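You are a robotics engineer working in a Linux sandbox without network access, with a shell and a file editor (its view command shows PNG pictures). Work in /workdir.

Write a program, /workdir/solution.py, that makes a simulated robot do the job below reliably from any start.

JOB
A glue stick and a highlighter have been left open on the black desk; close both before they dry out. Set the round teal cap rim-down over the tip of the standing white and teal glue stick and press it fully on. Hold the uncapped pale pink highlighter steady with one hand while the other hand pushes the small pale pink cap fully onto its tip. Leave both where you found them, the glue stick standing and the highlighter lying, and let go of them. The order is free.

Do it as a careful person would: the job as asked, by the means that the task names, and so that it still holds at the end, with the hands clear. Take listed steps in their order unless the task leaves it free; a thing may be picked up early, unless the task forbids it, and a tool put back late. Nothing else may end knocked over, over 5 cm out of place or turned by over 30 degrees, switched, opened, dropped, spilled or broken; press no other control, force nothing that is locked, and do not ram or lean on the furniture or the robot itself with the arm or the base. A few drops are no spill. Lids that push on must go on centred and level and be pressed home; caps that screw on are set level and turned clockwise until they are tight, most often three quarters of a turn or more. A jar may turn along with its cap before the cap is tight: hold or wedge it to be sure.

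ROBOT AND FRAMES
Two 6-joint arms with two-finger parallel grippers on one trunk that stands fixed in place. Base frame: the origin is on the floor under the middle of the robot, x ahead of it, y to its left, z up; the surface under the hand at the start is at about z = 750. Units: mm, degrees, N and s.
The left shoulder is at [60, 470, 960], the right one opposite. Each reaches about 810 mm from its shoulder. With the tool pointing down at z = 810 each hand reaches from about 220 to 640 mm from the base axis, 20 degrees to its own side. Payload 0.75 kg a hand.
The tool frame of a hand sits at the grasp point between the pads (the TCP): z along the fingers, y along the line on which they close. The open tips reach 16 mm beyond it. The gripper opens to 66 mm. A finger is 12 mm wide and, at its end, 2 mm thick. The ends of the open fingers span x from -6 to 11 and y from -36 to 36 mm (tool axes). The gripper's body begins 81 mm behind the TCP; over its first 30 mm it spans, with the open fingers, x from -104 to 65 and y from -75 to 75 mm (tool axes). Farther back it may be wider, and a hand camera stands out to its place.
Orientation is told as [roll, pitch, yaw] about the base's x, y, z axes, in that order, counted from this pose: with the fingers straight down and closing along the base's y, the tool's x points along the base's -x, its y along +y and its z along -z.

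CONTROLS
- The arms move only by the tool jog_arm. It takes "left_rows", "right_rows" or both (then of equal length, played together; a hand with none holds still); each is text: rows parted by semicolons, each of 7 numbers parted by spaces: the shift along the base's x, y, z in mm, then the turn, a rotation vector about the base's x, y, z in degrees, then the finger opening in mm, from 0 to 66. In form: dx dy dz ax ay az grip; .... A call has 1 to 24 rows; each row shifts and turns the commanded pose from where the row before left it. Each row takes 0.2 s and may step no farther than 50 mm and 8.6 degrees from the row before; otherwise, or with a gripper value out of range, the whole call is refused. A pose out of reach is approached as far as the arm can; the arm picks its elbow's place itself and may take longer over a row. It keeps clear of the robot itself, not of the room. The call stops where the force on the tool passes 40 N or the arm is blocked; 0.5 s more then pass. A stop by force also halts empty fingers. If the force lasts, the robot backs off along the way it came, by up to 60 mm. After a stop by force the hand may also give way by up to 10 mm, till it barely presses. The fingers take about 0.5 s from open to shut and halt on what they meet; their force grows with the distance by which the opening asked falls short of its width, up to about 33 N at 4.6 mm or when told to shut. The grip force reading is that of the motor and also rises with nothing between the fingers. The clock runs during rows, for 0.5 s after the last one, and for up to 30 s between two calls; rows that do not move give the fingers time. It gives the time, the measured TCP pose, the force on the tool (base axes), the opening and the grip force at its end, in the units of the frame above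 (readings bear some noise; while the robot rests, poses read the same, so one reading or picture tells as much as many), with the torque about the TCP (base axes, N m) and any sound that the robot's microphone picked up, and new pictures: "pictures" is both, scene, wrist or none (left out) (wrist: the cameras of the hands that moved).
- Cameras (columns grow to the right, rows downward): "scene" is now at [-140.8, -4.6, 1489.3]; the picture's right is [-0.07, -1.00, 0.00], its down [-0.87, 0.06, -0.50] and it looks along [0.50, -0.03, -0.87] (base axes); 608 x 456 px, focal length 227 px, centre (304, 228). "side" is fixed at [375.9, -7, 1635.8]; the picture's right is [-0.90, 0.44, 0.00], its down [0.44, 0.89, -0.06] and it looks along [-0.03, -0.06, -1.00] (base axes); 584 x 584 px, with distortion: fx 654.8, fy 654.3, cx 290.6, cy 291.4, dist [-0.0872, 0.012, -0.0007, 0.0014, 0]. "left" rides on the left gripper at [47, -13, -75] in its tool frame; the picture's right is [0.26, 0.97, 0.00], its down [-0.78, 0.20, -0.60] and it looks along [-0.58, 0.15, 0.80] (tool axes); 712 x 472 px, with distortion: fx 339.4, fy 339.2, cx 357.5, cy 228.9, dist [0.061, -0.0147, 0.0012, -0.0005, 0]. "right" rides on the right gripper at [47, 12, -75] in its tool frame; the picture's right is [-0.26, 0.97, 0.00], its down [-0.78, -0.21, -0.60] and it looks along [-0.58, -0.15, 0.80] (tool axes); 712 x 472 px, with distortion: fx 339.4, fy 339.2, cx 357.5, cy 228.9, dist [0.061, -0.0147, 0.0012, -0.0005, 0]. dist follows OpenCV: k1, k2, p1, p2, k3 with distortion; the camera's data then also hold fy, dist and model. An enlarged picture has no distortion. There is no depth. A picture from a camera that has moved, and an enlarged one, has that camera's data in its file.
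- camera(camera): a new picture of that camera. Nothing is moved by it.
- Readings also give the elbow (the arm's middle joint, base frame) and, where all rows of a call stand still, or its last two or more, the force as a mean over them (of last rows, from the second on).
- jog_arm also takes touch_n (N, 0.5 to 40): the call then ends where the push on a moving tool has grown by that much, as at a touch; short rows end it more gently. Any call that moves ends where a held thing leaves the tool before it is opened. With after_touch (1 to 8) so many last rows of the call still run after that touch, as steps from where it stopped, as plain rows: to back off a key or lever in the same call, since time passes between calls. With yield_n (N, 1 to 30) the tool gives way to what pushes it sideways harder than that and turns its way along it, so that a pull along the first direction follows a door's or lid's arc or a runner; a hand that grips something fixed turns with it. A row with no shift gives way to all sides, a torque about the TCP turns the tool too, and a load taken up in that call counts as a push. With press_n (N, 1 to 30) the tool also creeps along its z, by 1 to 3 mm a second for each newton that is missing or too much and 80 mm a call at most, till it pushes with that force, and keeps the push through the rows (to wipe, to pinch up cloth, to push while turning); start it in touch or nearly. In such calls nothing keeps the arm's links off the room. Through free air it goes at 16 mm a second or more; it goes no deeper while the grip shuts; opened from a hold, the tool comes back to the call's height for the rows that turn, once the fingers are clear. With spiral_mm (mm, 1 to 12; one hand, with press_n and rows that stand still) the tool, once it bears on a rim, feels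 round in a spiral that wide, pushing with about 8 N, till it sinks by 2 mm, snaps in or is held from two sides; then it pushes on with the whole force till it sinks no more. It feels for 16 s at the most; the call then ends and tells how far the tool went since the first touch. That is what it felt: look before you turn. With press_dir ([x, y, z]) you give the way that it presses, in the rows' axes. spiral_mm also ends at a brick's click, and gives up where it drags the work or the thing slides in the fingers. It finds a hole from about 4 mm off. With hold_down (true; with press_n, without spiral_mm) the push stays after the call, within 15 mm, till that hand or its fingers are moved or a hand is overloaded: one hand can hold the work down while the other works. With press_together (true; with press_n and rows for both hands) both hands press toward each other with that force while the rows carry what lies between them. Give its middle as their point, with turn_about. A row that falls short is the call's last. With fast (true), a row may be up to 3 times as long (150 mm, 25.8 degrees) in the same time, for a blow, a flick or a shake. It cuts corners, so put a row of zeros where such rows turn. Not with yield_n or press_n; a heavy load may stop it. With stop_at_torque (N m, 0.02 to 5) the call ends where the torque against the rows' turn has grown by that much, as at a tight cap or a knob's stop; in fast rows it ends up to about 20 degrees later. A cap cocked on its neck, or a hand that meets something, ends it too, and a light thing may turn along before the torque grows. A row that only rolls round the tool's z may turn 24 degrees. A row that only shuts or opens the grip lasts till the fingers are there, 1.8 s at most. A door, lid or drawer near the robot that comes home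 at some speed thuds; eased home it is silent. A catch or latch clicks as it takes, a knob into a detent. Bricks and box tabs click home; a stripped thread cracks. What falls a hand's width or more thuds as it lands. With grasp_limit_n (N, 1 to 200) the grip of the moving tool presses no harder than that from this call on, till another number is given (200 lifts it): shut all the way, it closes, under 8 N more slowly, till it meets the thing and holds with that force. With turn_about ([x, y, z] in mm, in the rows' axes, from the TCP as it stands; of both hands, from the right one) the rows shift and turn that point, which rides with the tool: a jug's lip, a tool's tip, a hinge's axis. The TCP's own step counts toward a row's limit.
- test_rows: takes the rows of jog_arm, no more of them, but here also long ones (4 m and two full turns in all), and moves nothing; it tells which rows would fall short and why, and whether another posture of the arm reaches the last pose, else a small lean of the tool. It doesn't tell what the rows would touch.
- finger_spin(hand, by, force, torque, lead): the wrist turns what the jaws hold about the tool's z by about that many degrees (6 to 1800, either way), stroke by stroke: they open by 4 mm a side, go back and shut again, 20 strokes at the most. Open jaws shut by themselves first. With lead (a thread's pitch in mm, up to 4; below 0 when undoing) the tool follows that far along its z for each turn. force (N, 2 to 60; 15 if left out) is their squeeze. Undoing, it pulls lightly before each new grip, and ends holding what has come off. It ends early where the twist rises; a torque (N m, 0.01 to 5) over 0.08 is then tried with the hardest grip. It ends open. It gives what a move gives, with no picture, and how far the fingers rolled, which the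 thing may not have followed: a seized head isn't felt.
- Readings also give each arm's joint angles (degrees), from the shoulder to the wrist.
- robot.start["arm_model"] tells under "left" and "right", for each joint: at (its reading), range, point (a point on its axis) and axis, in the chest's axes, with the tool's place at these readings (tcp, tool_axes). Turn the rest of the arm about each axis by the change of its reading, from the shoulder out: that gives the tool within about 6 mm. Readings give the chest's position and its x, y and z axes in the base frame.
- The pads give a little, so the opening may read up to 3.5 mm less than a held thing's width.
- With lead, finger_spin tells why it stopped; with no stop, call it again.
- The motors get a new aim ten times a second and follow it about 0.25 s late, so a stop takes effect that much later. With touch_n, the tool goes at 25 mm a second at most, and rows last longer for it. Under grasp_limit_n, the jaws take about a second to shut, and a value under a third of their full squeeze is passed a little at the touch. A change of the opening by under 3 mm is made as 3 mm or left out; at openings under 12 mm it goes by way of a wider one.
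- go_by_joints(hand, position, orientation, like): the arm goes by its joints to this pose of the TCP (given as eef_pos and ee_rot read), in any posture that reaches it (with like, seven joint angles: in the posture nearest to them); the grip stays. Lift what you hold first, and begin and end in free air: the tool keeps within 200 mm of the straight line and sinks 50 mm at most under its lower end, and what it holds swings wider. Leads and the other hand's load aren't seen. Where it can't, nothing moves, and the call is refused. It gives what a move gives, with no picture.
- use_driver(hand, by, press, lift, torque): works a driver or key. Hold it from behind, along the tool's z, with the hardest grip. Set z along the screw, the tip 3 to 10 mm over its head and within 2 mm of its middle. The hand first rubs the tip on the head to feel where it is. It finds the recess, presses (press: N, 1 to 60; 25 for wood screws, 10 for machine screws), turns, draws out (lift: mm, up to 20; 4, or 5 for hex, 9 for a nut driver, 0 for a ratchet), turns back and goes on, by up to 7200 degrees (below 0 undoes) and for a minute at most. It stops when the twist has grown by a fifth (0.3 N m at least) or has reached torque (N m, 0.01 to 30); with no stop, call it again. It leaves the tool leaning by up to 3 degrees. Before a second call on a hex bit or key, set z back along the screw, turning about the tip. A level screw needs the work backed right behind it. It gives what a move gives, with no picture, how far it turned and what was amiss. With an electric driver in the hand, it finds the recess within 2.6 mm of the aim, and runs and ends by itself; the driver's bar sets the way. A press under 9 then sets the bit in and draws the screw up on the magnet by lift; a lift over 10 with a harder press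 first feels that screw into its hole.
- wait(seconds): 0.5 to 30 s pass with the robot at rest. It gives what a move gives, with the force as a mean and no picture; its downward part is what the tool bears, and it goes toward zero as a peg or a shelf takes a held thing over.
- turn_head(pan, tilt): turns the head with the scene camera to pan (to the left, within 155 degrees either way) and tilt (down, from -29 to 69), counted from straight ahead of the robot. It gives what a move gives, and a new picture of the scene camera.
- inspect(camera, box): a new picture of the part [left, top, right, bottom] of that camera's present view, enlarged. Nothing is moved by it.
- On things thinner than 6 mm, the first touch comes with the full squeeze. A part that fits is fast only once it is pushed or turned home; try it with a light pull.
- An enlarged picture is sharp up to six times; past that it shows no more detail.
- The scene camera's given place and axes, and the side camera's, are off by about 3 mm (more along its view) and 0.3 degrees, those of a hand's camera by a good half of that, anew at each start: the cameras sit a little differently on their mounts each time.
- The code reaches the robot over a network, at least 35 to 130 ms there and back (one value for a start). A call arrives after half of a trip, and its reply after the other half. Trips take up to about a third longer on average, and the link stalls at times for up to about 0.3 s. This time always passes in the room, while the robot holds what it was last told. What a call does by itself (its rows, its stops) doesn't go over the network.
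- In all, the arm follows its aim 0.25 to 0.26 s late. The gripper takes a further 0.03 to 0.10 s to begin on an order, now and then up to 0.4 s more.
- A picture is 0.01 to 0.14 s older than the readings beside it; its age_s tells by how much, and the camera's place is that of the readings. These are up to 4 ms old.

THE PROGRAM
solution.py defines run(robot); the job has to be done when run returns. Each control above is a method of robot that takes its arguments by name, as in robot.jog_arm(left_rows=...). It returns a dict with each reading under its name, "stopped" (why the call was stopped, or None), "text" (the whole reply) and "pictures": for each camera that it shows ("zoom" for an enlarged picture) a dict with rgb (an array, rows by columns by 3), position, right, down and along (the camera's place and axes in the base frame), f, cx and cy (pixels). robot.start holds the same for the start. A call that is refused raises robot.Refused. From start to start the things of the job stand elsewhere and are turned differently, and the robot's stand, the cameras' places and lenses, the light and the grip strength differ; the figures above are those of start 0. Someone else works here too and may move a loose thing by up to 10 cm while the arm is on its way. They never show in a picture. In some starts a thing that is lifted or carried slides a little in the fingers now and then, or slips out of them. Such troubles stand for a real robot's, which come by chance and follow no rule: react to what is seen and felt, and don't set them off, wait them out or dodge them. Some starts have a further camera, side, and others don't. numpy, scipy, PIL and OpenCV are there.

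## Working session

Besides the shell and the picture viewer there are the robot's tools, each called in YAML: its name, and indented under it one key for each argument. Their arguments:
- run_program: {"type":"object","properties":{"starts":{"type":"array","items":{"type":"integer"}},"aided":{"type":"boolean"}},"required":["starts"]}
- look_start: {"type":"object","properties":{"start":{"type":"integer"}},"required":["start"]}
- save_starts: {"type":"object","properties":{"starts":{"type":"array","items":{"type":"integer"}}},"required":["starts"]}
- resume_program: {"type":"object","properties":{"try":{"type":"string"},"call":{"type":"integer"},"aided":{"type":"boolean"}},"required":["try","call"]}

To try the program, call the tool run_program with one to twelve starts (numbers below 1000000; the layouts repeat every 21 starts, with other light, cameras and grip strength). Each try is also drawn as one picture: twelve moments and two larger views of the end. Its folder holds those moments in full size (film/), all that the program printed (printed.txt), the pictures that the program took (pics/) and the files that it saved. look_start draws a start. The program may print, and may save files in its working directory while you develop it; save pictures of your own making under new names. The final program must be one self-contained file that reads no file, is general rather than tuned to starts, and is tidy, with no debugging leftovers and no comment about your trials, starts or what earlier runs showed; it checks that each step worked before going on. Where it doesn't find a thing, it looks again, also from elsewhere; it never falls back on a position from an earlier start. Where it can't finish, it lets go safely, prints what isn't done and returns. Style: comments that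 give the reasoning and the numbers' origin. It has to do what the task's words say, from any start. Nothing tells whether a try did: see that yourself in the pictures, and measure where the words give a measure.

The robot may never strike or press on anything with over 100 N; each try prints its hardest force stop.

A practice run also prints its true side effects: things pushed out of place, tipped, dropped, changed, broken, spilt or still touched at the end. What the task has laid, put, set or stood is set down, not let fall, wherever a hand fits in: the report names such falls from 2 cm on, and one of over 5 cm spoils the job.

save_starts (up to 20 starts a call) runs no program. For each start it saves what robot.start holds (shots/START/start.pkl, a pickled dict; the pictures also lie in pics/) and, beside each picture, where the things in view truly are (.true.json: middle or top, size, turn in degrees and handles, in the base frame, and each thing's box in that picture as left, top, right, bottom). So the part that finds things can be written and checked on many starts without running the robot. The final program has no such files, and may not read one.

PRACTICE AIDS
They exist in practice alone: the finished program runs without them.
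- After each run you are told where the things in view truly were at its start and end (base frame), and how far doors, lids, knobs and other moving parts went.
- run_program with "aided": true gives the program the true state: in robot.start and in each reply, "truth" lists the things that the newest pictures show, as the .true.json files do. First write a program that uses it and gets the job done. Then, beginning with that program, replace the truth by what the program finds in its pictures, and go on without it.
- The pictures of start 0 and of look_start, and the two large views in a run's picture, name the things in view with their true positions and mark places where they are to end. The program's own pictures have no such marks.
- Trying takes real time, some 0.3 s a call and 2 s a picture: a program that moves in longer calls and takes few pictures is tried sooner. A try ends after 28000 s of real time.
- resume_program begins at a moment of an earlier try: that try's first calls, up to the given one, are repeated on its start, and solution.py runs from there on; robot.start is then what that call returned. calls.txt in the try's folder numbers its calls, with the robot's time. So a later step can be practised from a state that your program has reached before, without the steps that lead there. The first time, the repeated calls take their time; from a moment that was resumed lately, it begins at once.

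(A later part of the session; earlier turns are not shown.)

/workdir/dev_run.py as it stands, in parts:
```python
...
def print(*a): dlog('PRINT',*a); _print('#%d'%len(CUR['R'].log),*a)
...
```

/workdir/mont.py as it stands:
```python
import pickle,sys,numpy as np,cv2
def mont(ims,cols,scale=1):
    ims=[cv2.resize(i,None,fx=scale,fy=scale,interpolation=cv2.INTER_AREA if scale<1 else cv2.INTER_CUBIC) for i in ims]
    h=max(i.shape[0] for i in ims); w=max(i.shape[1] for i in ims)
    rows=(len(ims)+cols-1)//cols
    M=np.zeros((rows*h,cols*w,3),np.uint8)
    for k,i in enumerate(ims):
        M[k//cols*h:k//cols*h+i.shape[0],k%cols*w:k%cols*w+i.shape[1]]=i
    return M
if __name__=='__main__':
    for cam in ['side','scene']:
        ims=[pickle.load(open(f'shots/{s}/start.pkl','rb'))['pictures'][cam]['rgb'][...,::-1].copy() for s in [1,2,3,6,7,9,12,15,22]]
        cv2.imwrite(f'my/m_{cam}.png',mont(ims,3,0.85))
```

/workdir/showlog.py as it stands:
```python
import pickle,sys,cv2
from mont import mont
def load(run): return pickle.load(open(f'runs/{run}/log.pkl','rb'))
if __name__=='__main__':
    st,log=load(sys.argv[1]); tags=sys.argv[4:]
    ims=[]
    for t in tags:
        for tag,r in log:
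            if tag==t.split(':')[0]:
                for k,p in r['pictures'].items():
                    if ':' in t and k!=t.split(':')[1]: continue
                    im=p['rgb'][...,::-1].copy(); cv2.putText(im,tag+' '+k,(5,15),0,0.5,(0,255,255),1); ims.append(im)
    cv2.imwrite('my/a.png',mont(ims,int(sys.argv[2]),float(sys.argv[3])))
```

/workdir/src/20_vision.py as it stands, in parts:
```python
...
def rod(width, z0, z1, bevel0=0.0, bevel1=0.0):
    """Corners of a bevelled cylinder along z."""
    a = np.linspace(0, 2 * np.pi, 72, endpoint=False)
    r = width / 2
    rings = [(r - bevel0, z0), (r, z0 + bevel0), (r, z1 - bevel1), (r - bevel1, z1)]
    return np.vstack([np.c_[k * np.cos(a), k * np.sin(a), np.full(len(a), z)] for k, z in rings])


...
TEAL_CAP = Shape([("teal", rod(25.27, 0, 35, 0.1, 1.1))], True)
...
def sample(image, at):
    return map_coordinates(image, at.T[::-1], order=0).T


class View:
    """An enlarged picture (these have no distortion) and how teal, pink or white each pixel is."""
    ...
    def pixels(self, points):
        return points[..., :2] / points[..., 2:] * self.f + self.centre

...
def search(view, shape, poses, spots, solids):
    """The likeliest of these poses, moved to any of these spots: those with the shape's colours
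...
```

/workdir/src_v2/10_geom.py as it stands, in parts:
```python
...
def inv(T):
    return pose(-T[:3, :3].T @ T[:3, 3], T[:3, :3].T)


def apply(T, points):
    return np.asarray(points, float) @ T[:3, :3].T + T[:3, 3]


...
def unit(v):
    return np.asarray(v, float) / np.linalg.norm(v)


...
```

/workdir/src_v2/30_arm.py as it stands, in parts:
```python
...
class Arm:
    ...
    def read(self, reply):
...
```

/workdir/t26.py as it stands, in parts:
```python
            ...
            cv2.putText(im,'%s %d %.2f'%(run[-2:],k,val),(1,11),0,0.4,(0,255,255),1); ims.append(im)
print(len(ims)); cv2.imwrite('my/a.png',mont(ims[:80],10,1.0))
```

```bash
cd /workdir && cat bench.py verdict.py show.sh; ls runs | tail -30; cat devlib.py
```

```text
# kinematic bench for the planner: perfect sight, perfect arms; reports clearances
from devlib import *
import json,os
TRIES=3
import devlib; devlib.TRIES=4
TN={'glue stick':'glue stick','teal cap':'glue stick cap','highlighter':'highlighter','pink cap':'highlighter cap'}
def layout(n):
    tr={}
    for m in (n,n+21):
        for f in glob.glob('shots/%d/pics/*.true.json'%m):
            j=json.load(open(f))
            for t in (j if isinstance(j,list) else j['things']): tr.setdefault(t['name'],t)
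    P={k:true_pose(tr[v]) for k,v in TN.items() if v in tr}
    c=apply(P['highlighter'],PEN.middle)*[1,1,0]+[0,0,750]
    P.setdefault('teal cap',pose(c+[159,158,0])); P.setdefault('pink cap',pose(c+[53,10,0],rot([0,0,45])))
    return P
_,_l=load('021_start5'); OV=[r for _,r in _l if r['call'][0]=='inspect'][0]['pictures']['zoom']; OV=dict(OV,rgb=OV['rgb']*0+30); del _l
class Bench(Job):
    def __init__(s,n,P):
        class Fake: start=pickle.load(open('shots/%d/start.pkl'%n,'rb'))
        Job.__init__(s,Fake); s.P0=P; s.steps=[]; s.near={}; s.overview=View(OV); s.phase=''; s.top=0; s.keep={}
        for t in s.things: s.keep[t]=P[t.name]
        for a in s.arms.values(): s.patch(a)
    def note(s,a):
        b=Bulk(a.gap,a.load.shape,a.load.place) if a.load else Bulk(a.gap)
        for t in s.things:
            if t.place is None or t is a.load or t.holder or t is s.target: continue
            pts=apply(inv(a.T),skin(t.shape,t.T)); d=min((pts@e[:,:3].T+e[:,3]).max(1).min() for e in b.planes)
            if d<s.near.get(t.name,(99,))[0]: s.near[t.name]=(round(d),s.phase)
        o,=[x for x in s.arms.values() if x is not a]
        if s.phase not in('cap_on','let_go'):
            pts=apply(inv(a.T),Bulk(o.gap).skin(o.T)); d=min((pts@e[:,:3].T+e[:,3]).max(1).min() for e in b.planes)
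            if d<s.near.get('hand',(99,))[0]: s.near['hand']=(round(d),s.phase)
        if a.load: s.top=max(s.top,apply(a.load.T,a.load.shape.bounds)[:,2].min()-DESK)
    target=None
    def patch(s,a):
        def follow(path,push=(0,0,0)):
            for T in path:
                if a.load: T=nudge(T,UP*max(0,DESK-apply(T@a.load.place,skin(a.load.shape,np.eye(4)))[:,2].min()))
                a.q,miss=a.solve(T,a.q); s.note(a)
                if miss>3: s.steps.append('MISS%d'%miss)
            if np.any(push): a.heard_snap=True
        def swing_to(q):
            w=list(a.way(a.q,q,2+int(abs(q-a.q).max()/35)))
            for u,v in zip(w,w[1:]):
                if (v<a.range[:,0]).any() or (v>a.range[:,1]).any(): s.steps.append('RANGE')
                for p in np.linspace(u,v,8): a.q=p; s.note(a)
        def grip(o): a.opening=o; a.gap=o if o else 2*s.target.shape.radius-1.3
        a.follow,a.swing_to,a.grip=follow,swing_to,grip
    def look(s,name,things,*a,**k): return things
    def watch(s): pass
    def survey(s,things):
        for t in things:
            if t.place is None: s.put(t,s.keep[t],np.ones(6))
            if not t.taken: s.home[t]=s.P0.get(t.name+' home',t.T)
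    def pick(s,arm,thing,G,q,far):
        s.steps.append('%s:%s@%d'%(arm.hand[0],thing.name[:4],round(angle(G[:3,2],-UP)))); s.phase='pick'; s.target=thing; Job.pick(s,arm,thing,G,q,far); s.phase=''
    def travel(s,arm,q):
        p,t=s.phase,s.target; s.phase='travel'; s.target=None; Job.travel(s,arm,q); s.phase,s.target=p,t
    def cap_on(s,arm,base,*a):
        s.phase='cap_on'; s.target=base; Job.cap_on(s,arm,base,*a); s.steps.append('on%s e%d'%(np.round(base.T[:2,3]).astype(int),arm.q[2])); s.phase=''
    def let_go(s,arm):
        if s.phase!='cap_on': s.target=arm.load
        else: s.keep['c']=arm.load; arm.load.shape=Shape([('teal',rod(1,0,12))],True)
        t=arm.load; s.phase='let_go'; Job.let_go(s,arm); s.phase=''
        if 100<angle(t.T[:3,2],UP)<140: t.place=resting(t.shape,90,heading(t.T[:3,2]),apply(t.T,t.shape.middle)*[1,1,0]); s.steps.append('tip')
    def lower(s,arm,T): s.phase='lower'; s.target=None; Job.lower(s,arm,T); s.phase=''
    def stand_by(s,arm): Job.stand_by(s,arm); s.steps.append('wait%s'%np.round(arm.T[:3,3]).astype(int))
def go(n,P,tag=''):
    import devlib
    W=Bench(n,P); t0=time.time(); out=[]; devlib.print=lambda *a: out.append(a[0][:70])
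    W.work()
    print(n,tag,'|',' '.join(W.steps).replace('  ',' ').replace('[ ','['),'|',' '.join('%s %d %s'%(k[:4],*v) for k,v in W.near.items() if v[0]<25),'| top %d %.0fs'%(W.top,time.time()-t0),sorted(set(out)) or '',flush=True)
if __name__=='__main__':
    rng=np.random.default_rng(int(os.environ.get('SEED',0)))
    for n in [int(v) for v in sys.argv[2:]]:
        P={k:nudge(T,rng.normal(0,1,3)*[1,1,0]) for k,T in layout(n).items()}; tag=''
        if sys.argv[1]!='-':
            name={'t':'teal cap','p':'pink cap'}[sys.argv[1][0]]; sh=TEAL_CAP if name=='teal cap' else PINK_CAP; P[name+' home']=P[name]
            others=np.vstack([skin(SH[TN[k]],P[k]) for k in TN if k!=name])
            while 1:
                h=rng.uniform(0,360); T=resting(sh,90 if sys.argv[1][1]=='l' else 180,h)
                T=nudge(T,P[name][:3,3]*[1,1,0]+rng.normal(0,45,3)*[1,1,0])
                if np.linalg.norm(skin(sh,T)[::7,None]-others,axis=2).min()>5: break
            P[name]=T; tag='%s h%d'%(np.round(T[:2,3]).astype(int),h)
        go(n,P,tag)
import pickle,sys,glob,re,numpy as np
for d in sorted(sum([glob.glob('runs/%s*'%a) for a in sys.argv[1:]],[])):
    st,log=pickle.load(open(d+'/log.pkl','rb')); first={}; last={}; worst=0
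    for i,(_,r) in enumerate([('',st)]+log):
        for t in r.get('truth') or []:
            first.setdefault(t['name'],t); last[t['name']]=(i,t)
            if t['name']=='glue stick': worst=max(worst,t.get('tilt',0))
    c=lambda n:np.array(last[n][1]['centre'])
    snaps=[i for i,(_,r) in enumerate(log,1) if 'snap' in str(r.get('heard'))]
    other=[(i,r['heard']) for i,(_,r) in enumerate(log,1) if r.get('heard') and 'snap' not in str(r.get('heard'))]
    print(d[5:],'n',len(log),'glue cap',np.round(c('glue stick cap')-c('glue stick'),1),'@',last['glue stick cap'][0],'pen cap %.1f'%np.linalg.norm(c('highlighter cap')-c('highlighter')),'@',last['highlighter cap'][0],
      'moved %.0f %.0f'%tuple(np.linalg.norm(c(n)-first[n]['centre']) for n in('glue stick','highlighter')),'worst tilt',worst,'snaps',snaps,other)
#!/bin/bash
cut -c1-175 /workdir/runs/$1/dev.txt | sed 's/  */ /g' | awk -F'[# ]' -v a=$2 -v b=$3 '$2>=a && $2<=b' | grep -v RIM
013_start0
014_start0
015_start0
016_start0
017_start0
018_start1
018_start2
019_start1
020_start1
020_start4
021_start3
021_start5
021_start6
021_start7
021_start8
021_start9
022_start10
022_start7
022_start8
022_start9
023_start11
023_start12
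023_start13
023_start14
023_start15
023_start7
024_start16
024_start17
024_start18
024_start19
import glob,pickle,sys,time
for _f in sorted(glob.glob('/workdir/src/*.py')): exec(compile(open(_f).read(),_f,'exec'))
from showlog import load
from mont import mont
np.set_printoptions(precision=2,suppress=True,linewidth=170)
SH={'glue stick':STICK,'glue stick cap':TEAL_CAP,'highlighter':PEN,'highlighter cap':PINK_CAP}
def true_pose(t):
    c=np.array(t['centre'])
    if t['name']=='highlighter':
        R=rot([0,0,t['yaw']+90])@rot([0,90,0]); return pose(c+R[:,2]*53.5,R)
    return pose([c[0],c[1],750],rot([0,0,t['yaw']]))
def draw(view,shape,C,solids=(),im=None,col=(0,255,255)):
    im=np.ascontiguousarray(view.rgb[...,::-1]).astype(np.uint8) if im is None else im
    try:
        l=Outline(view,shape,C,solids,5)
        at,iv,ok=find_edges(view,l,C,3)
    except Exception: return im
    for u,a,o in zip(view.pixels(apply(C,l.points)),at,ok):
        cv2.circle(im,tuple(int(v) for v in u*16),12,(0,255,0) if o and np.linalg.norm(u-a)<1.2 else (0,0,255),-1,cv2.LINE_AA,4)
    return im
def plot(series,w=620,h=150,title=''):
    im=np.full((h,w,3),255,np.uint8); lo=min(np.nanmin(s) for s in series); hi=max(np.nanmax(s) for s in series)+1e-9
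    cols=[(200,80,0),(0,100,255),(0,160,0),(160,0,160)]
    for s,c in zip(series,cols):
        pts=np.c_[45+np.arange(len(s))*(w-50)/max(1,len(s)-1),h-8-(np.array(s)-lo)/(hi-lo)*(h-16)]
        cv2.polylines(im,[(pts*16).astype(np.int32)],False,c,1,cv2.LINE_AA,4)
        for p in pts: cv2.circle(im,tuple(int(v*16) for v in p),24,c,-1,cv2.LINE_AA,4)
    cv2.putText(im,'%.2f'%hi,(0,12),0,.4,(0,0,0)); cv2.putText(im,'%.2f'%lo,(0,h-4),0,.4,(0,0,0)); cv2.putText(im,title,(0,h//2),0,.4,(0,0,0))
    return im
```

View /workdir/start0/pics/000_scene.png

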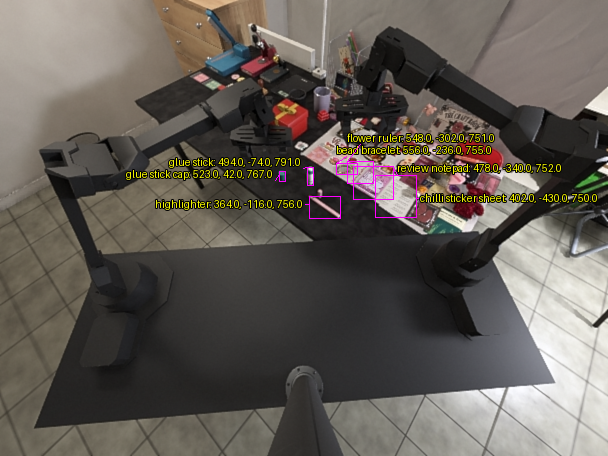

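```bash
cd /workdir && ls runs/023_start15 runs/023_start15/film | head -40; diff -r src_v2 src | head -150
```

```text
runs/023_start15:
calls.txt
dev.txt
film
film.png
log.pkl
pics
printed.txt
solution.py

runs/023_start15/film:
00_0s.png
01_12s.png
02_50s.png
03_63s.png
04_80s.png
05_95s.png
06_113s.png
07_136s.png
08_164s.png
09_182s.png
10_215s.png
11_238s.png
diff -r src_v2/20_vision.py src/20_vision.py
308a309,315
> 
> 
> def unevenness(view, shape, C, z):
>     """By what share the middle of a cap's end face at z differs in brightness from its border."""
>     ring = rod(2 * shape.radius, z, z)
>     middle, border = (np.median(sample(view.rgb.sum(2), view.pixels(apply(C, ring * [k, k, 1])))) for k in (0.3, 0.86))
>     return abs(middle - border) / max(middle, border, 1)
diff -r src_v2/40_world.py src/40_world.py
53a54
>         self.caps, self.view = {self.stick: self.teal_cap, self.pen: self.pink_cap}, None
186c187
<         view = self.picture(name, points, 5 + 2.5 * max(self.doubt(name, thing)[0] for thing in things))
---
>         self.view = view = self.picture(name, points, 5 + 2.5 * max(self.doubt(name, thing)[0] for thing in things))
diff -r src_v2/50_plan.py src/50_plan.py
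37c37,39
<         return apply(T, np.vstack([piece[np.array(np.triu_indices(len(piece)))].mean(0) for piece in self.pieces]))
---
>         """Points, some 20 mm apart, on the lines between each piece's corners."""
>         points = np.vstack([np.linspace(piece[:, None], piece, 9).reshape(-1, 3) for piece in self.pieces])
>         return apply(T, points[np.unique(points // 20, axis=0, return_index=True)[1]])
77,83c79,82
< def standing(shape, headings=range(0, 90, 15)):
<     return [pose(UP * (DESK - shape.z0), rot(UP * k)) for k in ([0] if shape.is_round else headings)]
< 
< 
< def lying(shape, headings):
<     axes = [rot(UP * k) @ rot([0, 90, 0]) for k in headings]
<     return [pose(UP * (DESK + shape.radius) - R @ shape.middle, R) for R in axes]
---
> def resting(shape, tilt, toward, spot=(0, 0, 0)):
>     """A thing on the desk with its middle over a spot, its axis tilted from upright toward a heading."""
>     R = rot(UP * toward) @ rot([0, tilt, 0])
>     return pose(spot - R @ shape.middle * [1, 1, 0] + UP * (DESK - (shape.bounds @ R[2]).min()), R)
89c88
<     The camera is on the side of the rim or the tail, where it will see the cap go on.
---
>     With a lean over 0 the camera is on the side of the rim or the tail, where it sees the cap go on.
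diff -r src_v2/55_desk.py src/55_desk.py
34,35c34,36
<         flat = lying(thing.shape, headings)
<         if not self.find(camera, view, thing, flat if thing is self.pen else standing(thing.shape), spots):
---
>         flat = [resting(thing.shape, 90, k) for k in headings]
>         upright = [resting(thing.shape, 0, k) for k in ([0] if thing.shape.is_round else range(0, 90, 15))]
>         if not self.find(camera, view, thing, flat if thing is self.pen else upright, spots):
55a57,71
>         for cap in self.caps.values():
>             if cap in things and cap.place is not None and (cap.taken or cap.T[2, 2] < 0.5):
>                 self.tell_ends(cap)
> 
>     def tell_ends(self, cap):
>         """A fallen cap's outline is the same either way round, but its open end shows a hole."""
>         facing = {name: unit(self.camera(name)[:3, 3] - cap.T[:3, 3]) @ cap.T[:3, 2] for name in self.slot}
>         for camera in sorted(facing, key=lambda name: -abs(facing[name])):
>             if abs(facing[camera]) > 0.25 and all(self.look(camera, [cap]) for _ in range(2)):
>                 shape, C = cap.shape, inv(self.camera(camera)) @ cap.T
>                 z = shape.z1 if facing[camera] > 0 else shape.z0
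>                 if not hidden(apply(C, [UP * z]), self.solids(camera, cap)).any():
>                     if (unevenness(self.view, shape, C, z) > 0.15) == (z == shape.z1):
>                         cap.place = cap.T @ pose(2 * shape.middle, rot([180, 0, 0]))
>                     return
diff -r src_v2/60_moves.py src/60_moves.py
61,62c61,62
<                     nudge(standing(cap.shape, [heading(spot - arm.shoulder)])[0], spot) @ spin)
<                    for extra, spot in self.bare_spots() for spin in spins(cap.shape)]
---
>                     resting(cap.shape, tilt, heading(spot - arm.shoulder), spot) @ spin)
>                    for extra, spot in self.bare_spots() for tilt in (0, 60, 90) for spin in spins(cap.shape)]
137c137
<         targets = [(extra, T @ spin) for extra, T in targets for spin in spins(thing.shape)]
---
>         targets = [(extra, T @ spin) for extra, T in targets if extra < np.inf for spin in spins(thing.shape)]
139c139
<         for arm, lean in itertools.product(self.arms.values(), range(30, 151, 15)):
---
>         for arm, lean in itertools.product(self.arms.values(), np.outer([1, -1], range(30, 151, 15)).flat):
diff -r src_v2/70_job.py src/70_job.py
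5c5
< CAP_LEANS = (25, 33, 41, 50, 60, 75)      # steeper, the arms fall short; flatter, their wrists are straight
---
> # Degrees between the fingers and a thing's axis. Under 25 the arms fall short of a standing cap.
6a7
> CAP_LEANS = (25, 33, 41, 50, 60, 75) + PEN_LEANS
13d13
<         self.caps = {self.stick: self.teal_cap, self.pen: self.pink_cap}
24c24,25
<         seat, = self.bring(arm, lambda: [best_mate(arm, cap, cap.place, base, base.T, self.others(cap, base), seats)],
---
>         others = self.others(cap, base, arm=arm)
>         seat, = self.bring(arm, lambda: [best_mate(arm, cap, cap.place, base, base.T, others, seats)],
78c79
<         """Moves a cap to where one of these arms takes it well, if it costs too much where it is."""
---
>         """Moves a cap to where one of these arms takes it well, if taking it costs too much where it is."""
83,87c84,90
<             way = [heading(arm.shoulder - spot)]
<             # Standing is better, but a cap that is rim up can only be laid down.
<             for worse, T, lean in ((0, standing(cap.shape, way)[0], 33), (3, lying(cap.shape, way)[0], 50)):
<                 T = nudge(T, spot)
<                 targets.append((extra + worse + best_pick(arm, cap, T, lean, others)[0], T))
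---
>             for tilt, turn in [(0, 0)] + [(90, turn) for turn in range(-90, 91, 45)]:
>                 T = resting(cap.shape, tilt, heading(spot - arm.shoulder) + turn, spot)
>                 pick = min(best_pick(arm, cap, T, lean, others)[0] for lean in (PEN_LEANS if tilt else [33]))
>                 targets.append((extra + pick + 4 * bool(tilt), T))      # a cap taken lying goes on less easily
>         if cap.T[2, 2] < -0.5:      # no wrist turns a cap over in one go: lay it down, past its tipping point
>             targets = [(extra, resting(cap.shape, 120, k, spot))
>                        for extra, spot in self.bare_spots() for k in range(0, 360, 45)]
92a96,105
>     def take(self, cap, arms, onward):
>         """Picks a cap up with the grasp that is best with its cost `onward`, or first makes that easier."""
>         picks = [(*best_pick(arm, cap, cap.T, lean, self.others(cap)), arm) for arm in arms for lean in CAP_LEANS]
>         plans = [(cost + onward(arm, inv(G)), cost, arm, G, *way) for cost, G, *way, arm in best_few(picks, 12)]
>         if self.ease(cap, arms, min([plan[1] for plan in best_few(plans, 1)] + [np.inf])):
>             return False
>         _, arm, *way = cheapest(plans, f"take the {cap.name}")
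>         self.pick(arm, cap, *way)
>         return True
> 
96,106c109,111
<         plans = [NO_PLAN]
<         for arm, lean in itertools.product(self.arms.values(), CAP_LEANS):
<             cost, G, *way = best_pick(arm, cap, cap.T, lean, self.others(cap))
<             if cost < np.inf:
<                 cost += best_mate(arm, cap, inv(G), stick, stick.T, self.others(cap, stick))[0]
<                 plans.append((cost, arm, G, *way))
<         if self.ease(cap, self.arms.values(), min(plan[0] for plan in plans)):
<             return
<         arm, *way = cheapest(plans, "take the teal cap")
<         self.pick(arm, cap, *way)
<         self.cap_on(arm, stick)
---
>         others = self.others(cap, stick)
>         if self.take(cap, self.arms.values(), lambda arm, place: best_mate(arm, cap, place, stick, stick.T, others)[0]):
>             self.cap_on(cap.holder, stick)
115c120
<             T = nudge(standing(pen.shape, [heading(spot - holder.shoulder) + turn - facing])[0], spot)
---
>             T = resting(pen.shape, 0, heading(spot - holder.shoulder) + turn - facing, spot)
122,123c127,129
<         return [(cost + best_mate(capper, cap, cap_place, pen, T, self.others(pen, cap), across)[0], q, T, across)
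<                 for cost, q, T in best_few(stands, 25)]
---
>         others, hand = self.others(pen, cap), Bulk(12).skin(inv(pen_place))
>         return [(cost + best_mate(capper, cap, cap_place, pen, T, np.vstack([others, apply(T, hand)]), across)[0],
>                  q, T, across) for cost, q, T in best_few(stands, 25)]
133,134c139,140
```

```bash
cd /workdir && cat > t27.py <<'E'
import pickle,glob,sys,re,collections
c=collections.Counter()
for d in sorted(glob.glob('runs/02[1-4]*')):
    st,log=pickle.load(open(d+'/log.pkl','rb'))
    for i,(_,r) in enumerate(log,1):
        if r['call'][0] in('jog_arm','go_by_joints'):
            t=r['text']
            head=[l for l in t.split('\n') if not re.match(r'(clock|left_|right_|chest|head pan)',l)]
            key=re.sub(r'[-\d.]+','#',' | '.join(head))[:330]
            if c[key]==0: print(d,i,list(k for k in r if not k.startswith(('left','right'))),'\n   ',' | '.join(head)[:500])
            c[key]+=1
for k,v in c.most_common(): print(v,k[:150])
E
OMP_NUM_THREADS=1 python3 t27.py
```

```text
runs/021_start3 1 ['stopped', 'text', 'clock', 'chest position', 'chest axes', 'head pan, tilt', 'truth', 'pictures', 'call'] 
    
runs/021_start3 10 ['stopped', 'text', 'clock', 'chest position', 'chest axes', 'head pan, tilt', 'truth', 'pictures', 'call'] 
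    right joints allow a turn about the tool's z of: [170.0, -170.0]
runs/021_start3 224 ['stopped', 'text', 'clock', 'chest position', 'chest axes', 'head pan, tilt', 'heard', 'truth', 'pictures', 'call'] 
    right joints allow a turn about the tool's z of: [170.0, -180.0] | heard: snap
runs/021_start3 237 ['stopped', 'text', 'clock', 'chest position', 'chest axes', 'head pan, tilt', 'truth', 'pictures', 'call'] 
    left joints allow a turn about the tool's z of: [170.0, -170.0]
runs/021_start3 391 ['stopped', 'text', 'clock', 'chest position', 'chest axes', 'head pan, tilt', 'heard', 'truth', 'pictures', 'call'] 
    left joints allow a turn about the tool's z of: [200.0, -150.0] | heard: snap
runs/021_start7 442 ['stopped', 'text', 'clock', 'chest position', 'chest axes', 'head pan, tilt', 'stopped in row 6 (right hand)', 'truth', 'pictures', 'call'] 
    right joints allow a turn about the tool's z of: [150.0, -200.0] | stopped in row 6 (right hand): the held thing left the tool; the commanded pose is now the measured one
runs/024_start16 327 ['stopped', 'text', 'clock', 'chest position', 'chest axes', 'head pan, tilt', 'stops so far', 'stopped in row 1 (left hand)', 'truth', 'pictures', 'call'] 
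    left joints allow a turn about the tool's z of: [170.0, -170.0] | stops so far: 1, the hardest at 40 N | stopped in row 1 (left hand): the force on the tool passed its limit at 40 N (the readings are from after the stop); the commanded pose is now the measured one
runs/024_start16 328 ['stopped', 'text', 'clock', 'chest position', 'chest axes', 'head pan, tilt', 'stops so far', 'truth', 'pictures', 'call'] 
    left joints allow a turn about the tool's z of: [170.0, -170.0] | stops so far: 1, the hardest at 40 N
runs/024_start16 329 ['stopped', 'text', 'clock', 'chest position', 'chest axes', 'head pan, tilt', 'stops so far', 'truth', 'pictures', 'call'] 
    stops so far: 1, the hardest at 40 N
runs/024_start16 556 ['stopped', 'text', 'clock', 'chest position', 'chest axes', 'head pan, tilt', 'stops so far', 'truth', 'pictures', 'call'] 
    right joints allow a turn about the tool's z of: [170.0, -170.0] | stops so far: 1, the hardest at 40 N
runs/024_start18 822 ['stopped', 'text', 'clock', 'chest position', 'chest axes', 'head pan, tilt', 'truth', 'pictures', 'call'] 
    left hand out of reach, approached as far as the arm can: row 7 (row 7: joint 2 at its end (1 is at the shoulder); short by 31.0 mm and 7.0 degrees) | left joints allow a turn about the tool's z of: [170.0, -170.0]
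runs/024_start18 825 ['stopped', 'text', 'clock', 'chest position', 'chest axes', 'head pan, tilt', 'heard', 'stops so far', 'stopped in row 3 (left hand)', 'truth', 'pictures', 'call'] 
    left joints allow a turn about the tool's z of: [170.0, -170.0] | heard: thud | stops so far: 3, the hardest at 64 N | stopped in row 3 (left hand): the force on the tool passed its limit at 64 N (the readings are from after the stop); the commanded pose is now the measured one
runs/024_start18 878 ['stopped', 'text', 'clock', 'chest position', 'chest axes', 'head pan, tilt', 'stops so far', 'stopped in row 3 (left hand)', 'truth', 'pictures', 'call'] 
    left hand out of reach, approached as far as the arm can: row 3 (row 3: joint 2 at its end (1 is at the shoulder); short by 6.0 mm and 2.0 degrees) | left joints allow a turn about the tool's z of: [50.0, -290.0] | stops so far: 55, the hardest at 65 N | stopped in row 3 (left hand): the force on the tool passed its limit at 60 N (the readings are from after the stop); the commanded pose is now the measured one
runs/024_start18 881 ['stopped', 'text', 'clock', 'chest position', 'chest axes', 'head pan, tilt', 'stops so far', 'truth', 'pictures', 'call'] 
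    left hand out of reach, approached as far as the arm can: row 1 (row 1: joint 2 at its end (1 is at the shoulder); short by 25.0 mm and 8.0 degrees) | left joints allow a turn about the tool's z of: [0.0, 0.0] | stops so far: 57, the hardest at 65 N
runs/024_start19 35 ['stopped', 'text', 'clock', 'chest position', 'chest axes', 'head pan, tilt', 'heard', 'truth', 'pictures', 'call'] 
    right joints allow a turn about the tool's z of: [280.0, -70.0] | heard: thud
runs/024_start19 214 ['stopped', 'text', 'clock', 'chest position', 'chest axes', 'head pan, tilt', 'stops so far', 'stopped (left hand)', 'truth', 'pictures', 'call'] 
    stops so far: 1, the hardest at 44 N | stopped (left hand): the force on the tool passed its limit at 44 N (the readings are from after the stop); the commanded pose is now the measured one
runs/024_start19 405 ['stopped', 'text', 'clock', 'chest position', 'chest axes', 'head pan, tilt', 'stops so far', 'truth', 'pictures', 'call'] 
    left hand out of reach, approached as far as the arm can: row 9 (row 9: the arm can't take that pose from this posture; short by 5.0 mm and 1.0 degrees) | left joints allow a turn about the tool's z of: [270.0, -240.0] | stops so far: 1, the hardest at 44 N
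runs/024_start19 531 ['stopped', 'text', 'clock', 'chest position', 'chest axes', 'head pan, tilt', 'stops so far', 'stopped in row 6 (right hand)', 'truth', 'pictures', 'call'] 
    right joints allow a turn about the tool's z of: [170.0, -180.0] | stops so far: 1, the hardest at 44 N | stopped in row 6 (right hand): the held thing left the tool; the commanded pose is now the measured one
2310 left joints allow a turn about the tool's z of: [#, #]
1204 right joints allow a turn about the tool's z of: [#, #]
1098 
277 left joints allow a turn about the tool's z of: [#, #] | stops so far: #, the hardest at # N
268 stops so far: #, the hardest at # N
231 right joints allow a turn about the tool's z of: [#, #] | stops so far: #, the hardest at # N
80 left joints allow a turn about the tool's z of: [#, #] | stops so far: #, the hardest at # N | stopped in row # (left hand): the force on the tool pas
27 left joints allow a turn about the tool's z of: [#, #] | heard: snap
3 left hand out of reach, approached as far as the arm can: row # (row #: joint # at its end (# is at the shoulder); short by # mm and # degrees) | left
2 right joints allow a turn about the tool's z of: [#, #] | heard: snap
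2 right joints allow a turn about the tool's z of: [#, #] | stopped in row # (right hand): the held thing left the tool; the commanded pose is now the m
2 left hand out of reach, approached as far as the arm can: row # (row #: the arm can't take that pose from this posture; short by # mm and # degrees) |
1 left hand out of reach, approached as far as the arm can: row # (row #: joint # at its end (# is at the shoulder); short by # mm and # degrees) | left
1 left joints allow a turn about the tool's z of: [#, #] | heard: thud | stops so far: #, the hardest at # N | stopped in row # (left hand): the force o
1 left hand out of reach, approached as far as the arm can: row # (row #: joint # at its end (# is at the shoulder); short by # mm and # degrees) | left
1 right joints allow a turn about the tool's z of: [#, #] | heard: thud
1 stops so far: #, the hardest at # N | stopped (left hand): the force on the tool passed its limit at # N (the readings are from after the stop); the c
1 right joints allow a turn about the tool's z of: [#, #] | stops so far: #, the hardest at # N | stopped in row # (right hand): the held thing left the
```

```bash
cd /workdir && ./show.sh 024_start18 815 830; echo; ./show.sh 024_start19 208 216; cat > t28.py <<'E'
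from devlib import *
# how large is the sag in normal runs?
for d in ['023_start11','023_start12','023_start13','023_start7']:
    import re
    e=[]
    for l in open('runs/%s/dev.txt'%d):
        m=re.search(r' go \[.*?\] err \[(.*?)\]',l)
        if m and 'push' not in l: e.append([float(v) for v in m.group(1).split()])
    e=np.array(e); print(d,len(e),np.percentile(np.linalg.norm(e[:,:3],axis=1),[50,90,99,100]),np.percentile(np.linalg.norm(e[:,3:],axis=1),[50,90,99,100]))
E
python3 t28.py
```

```text
#816 l swung [308.9 -90. 927.9] q [66. 62.8 11.2 -0. 96.3 -0.6] off [ 0. 0.9 -1.5 0. 1.6 -0.1] t 790.6
#816 > watch
#817 s glue stick ok 0.82 n207 [-0. -0.1 0.1] [0.2 0.5 0.7] doubt [0.7 0.1] err [-2.7 -4.4 -0. ] tilt 0
#818 s highlighter ok 0.96 n238 [ 0.4 2.1 -3.1] [-3. 0.4 0.3] doubt [21. 4.8] err [-3.6 -4.3 1.1] tilt 90
#819 s teal cap NO 0.00 n0 [0. 0. 0.] [0. 0. 0.] doubt [0.9 0.3] err [-2.9 -6. 0.6] tilt 90
#821 l pink cap ok 0.64 n137 [ 0.2 -1.2 2.1] [-1. -0.2 0.6] doubt [1. 1.2] err [-3. -0.7 2.8] tilt 78
#821 > lower left
#822 l go [260.8 16.6 771.3] err [-43.8 107. -24.9 35.4 14.2 -0.5] F [ 4.3 -9.3 2.9] gap 10.8 
#823 !! None stopped in row 7 (left hand): the force on the tool passed its limit at 47 N (the readings are from after the stop); the commanded pose is now the measured one
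#823 PRINT While letting go: the left arm was stopped: stopped in row 7 (left hand): the force on the tool passed its limit at 47 N (the readings are from after the stop); the
#823 > put_back left
#823 > bring left
#823 > travel left
#824 !! None stopped in row 3 (left hand): the force on the tool passed its limit at 48 N (the readings are from after the stop); the commanded pose is now the measured one
#824 PRINT While letting go: the left arm was stopped: stopped in row 3 (left hand): the force on the tool passed its limit at 48 N (the readings are from after the stop); the
#824 > put_back left
#824 > bring left
#824 > travel left
#825 !! thud stopped in row 3 (left hand): the force on the tool passed its limit at 64 N (the readings are from after the stop); the commanded pose is now the measured one
#825 PRINT While letting go: the pink cap slipped out of the left hand.
#825 > travel left
#826 !! None stopped in row 4 (left hand): the force on the tool passed its limit at 49 N (the readings are from after the stop); the commanded pose is now the measured one
#826 PRINT Beginning anew: the left arm was stopped: stopped in row 4 (left hand): the force on the tool passed its limit at 49 N (the readings are from after the stop); the c
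#826 > recover
#827 l grip 45 gap 44.2 0.0
#827 > travel left
#828 !! None stopped in row 4 (left hand): the force on the tool passed its limit at 50 N (the readings are from after the stop); the commanded pose is now the measured one
#828 PRINT While letting go: the left arm was stopped: stopped in row 4 (left hand): the force on the tool passed its limit at 50 N (the readings are from after the stop); the
#828 > travel left
#829 !! None stopped in row 3 (left hand): the force on the tool passed its limit at 48 N (the readings are from after the stop); the commanded pose is now the measured one
#829 PRINT While letting go: the left arm was stopped: stopped in row 3 (left hand): the force on the tool passed its limit at 48 N (the readings are from after the stop); the
#829 > travel left
#830 !! None stopped in row 4 (left hand): the force on the tool passed its limit at 52 N (the readings are from after the stop); the commanded pose is now the measured one
#830 PRINT While letting go: the left arm was stopped: stopped in row 4 (left hand): the force on the tool passed its limit at 52 N (the readings are from after the stop); the
#830 > travel left

#208 l pink cap ok 0.87 n149 [-2.2 1.2 0.5] [ 0.2 -0.5 0.2] doubt [2.1 2. ] err [-2.4 -1.4 -0.8] tilt 0
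#208 > stand_by left
#208 > travel left
#209 l go [ 415.7 -109.8 870.1] err [ 1. -1.2 -8.4 0.8 0.3 0.1] F [-0.4 0.3 -8.2] gap 11.0 
#210 l go [390.7 -72.3 835.6] err [-25. 37.6 3.7 -2. 0.2 -0.8] F [-10.6 21.7 0.5] gap 11.0 
#210 DROP pink cap [385.4 -58. 810.8]
#211 l grip 21.0 gap 21.0 0.1
#212 PRINT Beginning anew: the pink cap slipped out of the left hand.
#212 > recover
#213 l grip 45 gap 45.0 0.1
#213 > travel left
#214 !! None stopped (left hand): the force on the tool passed its limit at 44 N (the readings are from after the stop); the commanded pose is now the measured one
#214 PRINT While letting go: the left arm was stopped: stopped (left hand): the force on the tool passed its limit at 44 N (the readings are from after the stop); the commande
#214 > travel left
023_start11 175 [ 2.81  5.51  9.03 11.08] [0.4  0.73 1.2  1.62]
023_start12 87 [2.04 4.55 8.98 9.45] [0.32 0.59 0.89 1.53]
023_start13 119 [ 2.21  5.37 11.27 12.47] [0.37 0.75 1.39 1.7 ]
023_start7 88 [ 2.38  6.02 11.68 11.91] [0.35 0.71 1.36 2.15]
```

```bash
cd /workdir && cat > t29.py <<'E'
import re,glob,sys,numpy as np
for d in sorted(sum([glob.glob('runs/%s*'%a) for a in sys.argv[1:]],[])):
    L=open(d+'/dev.txt').read().split('\n'); out=[]; on=False
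    for i,l in enumerate(L):
        if '> cap_on' in l: on=True; seq=''; press=[]; name=l.split()[-1]; started=False
        if not on: continue
        if 'RIM' in l: started=True
        m=re.match(r'#\d+\s+([lr]) (glue stick|highlighter|teal cap|pink cap)\s+(ok|NO) ([\d.]+)',l)
        if m and m.group(3)=='NO' and started: seq+=m.group(1)+m.group(2)[0]+' '
        if 'push' in l:
            r=[x for x in L[i:i+8] if 'RIM' in x]
            if r: v=np.array(re.search(r'RIM \[(.*?)\]',r[0]).group(1).split(),float); press.append('%.1f/%.1f'%(np.linalg.norm(v[:2]),v[2]))
        if '> let_go' in l or 'PRINT' in l: on=False; print(d[5:],name[:5],'press',' '.join(press),'| NO:',seq[:90])
E
python3 t29.py 021 022 023
```

```text
021_start3 stick press 1.2/2.4 1.3/1.4 | NO: 
021_start3 highl press 0.3/1.3 0.1/0.4 | NO: 
021_start5 stick press 0.9/1.6 1.2/1.1 4.1/-3.5 | NO: lt 
021_start5 highl press 0.4/-0.3 | NO: lp lp lp 
021_start6 stick press 0.4/2.2 0.4/2.0 0.9/1.1 | NO: 
021_start6 highl press 0.4/1.2 0.2/0.3 | NO: 
021_start7 stick press 0.2/1.8 0.2/1.6 0.4/1.1 | NO: 
021_start8 stick press 0.6/1.5 1.0/0.7 | NO: 
021_start9 stick press 1.0/1.8 1.1/1.6 2.5/0.1 | NO: lt lt lt 
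022_start10 stick press 0.3/1.5 0.3/0.4 | NO: lt lt 
022_start10 highl press 0.6/1.3 0.1/0.2 | NO: 
022_start7 stick press 1.2/0.8 0.3/0.3 | NO: 
022_start8 stick press 0.3/1.1 2.3/-0.1 | NO: lt 
022_start8 highl press  | NO: 
022_start8 highl press 0.0/0.2 | NO: lp 
022_start9 stick press 0.1/1.4 1.1/0.8 3.4/-3.1 | NO: lt lt 
022_start9 highl press 0.5/0.9 0.1/0.0 | NO: 
023_start11 stick press 0.7/1.2 0.6/1.0 1.3/0.1 | NO: lt lt lt lt lt lt lt lt lt lt lt lt lt lt lt lt lt lt lt lt lt lt lt lt lt lt lt lt lt lt 
023_start11 highl press 1.1/-1.1 | NO: rp rp rp rp rp rp 
023_start12 stick press 0.6/1.7 0.4/0.5 | NO: 
023_start12 highl press 0.1/0.5 | NO: 
023_start13 stick press 0.1/0.8 0.6/0.1 | NO: 
023_start13 highl press 0.3/-0.0 | NO: 
023_start14 stick press 0.0/-0.0 | NO: lt 
023_start14 highl press 0.2/0.9 0.6/0.9 0.2/-0.1 | NO: 
023_start15 stick press 1.2/1.5 1.7/1.6 2.5/1.1 | NO: rt 
023_start15 highl press 0.1/-0.1 | NO: 
023_start7 stick press 0.5/1.5 1.0/1.4 3.3/1.7 | NO: lt 
023_start7 highl press 0.4/0.8 | NO: 
```

```bash
cd /workdir && cat > t30.py <<'E'
from devlib import *
def hollow(view, shape, C, z):
    ring = rod(2 * shape.radius, z, z)[::6]
    disc = [sample(view.rgb.sum(2), view.pixels(apply(C, ring * [k, k, 1]))) for k in (0.15, 0.3, 0.45, 0.6, 0.86)]
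    low, high = np.percentile(disc[:-1], [10, 90]); b=np.median(disc[-1])
    return 1 - low / max(b,1), 1-low/max(high,1)
ims=[]
for d in ['024_start16','024_start17','024_start18','024_start19']:
    st,log=load(d)
    for i,(_,r) in enumerate(log,1):
        if 'end' in r and r['end'][0]:
            _,C,z,v=r['end']; view=View(r['pictures']['zoom']); f=abs(unit(inv(C)[:3,3]-TEAL_CAP.middle)[2])
            if f<0.25: continue
            h=hollow(view,TEAL_CAP,C,z); u=view.pixels(apply(C,TEAL_CAP.bounds)); lo=np.clip(u.min(0)-5,0,None).astype(int); hi=(u.max(0)+5).astype(int)
            im=cv2.resize(np.ascontiguousarray(view.rgb[lo[1]:hi[1],lo[0]:hi[0],::-1]).astype(np.uint8),(130,130))
            cv2.putText(im,'%s %.2f %.2f'%(r['call'][1]['camera'][0],*h),(2,12),0,.42,(0,255,255)); cv2.putText(im,'f%.2f'%f,(2,126),0,.42,(0,255,255)); ims.append(im)
while len(ims)%9: ims.append(ims[0]*0)
cv2.imwrite('my/a.png',np.vstack([np.hstack(ims[k:k+9]) for k in range(0,len(ims),9)]))
E
OMP_NUM_THREADS=1 python3 t30.py
```

```text
(no output)
```

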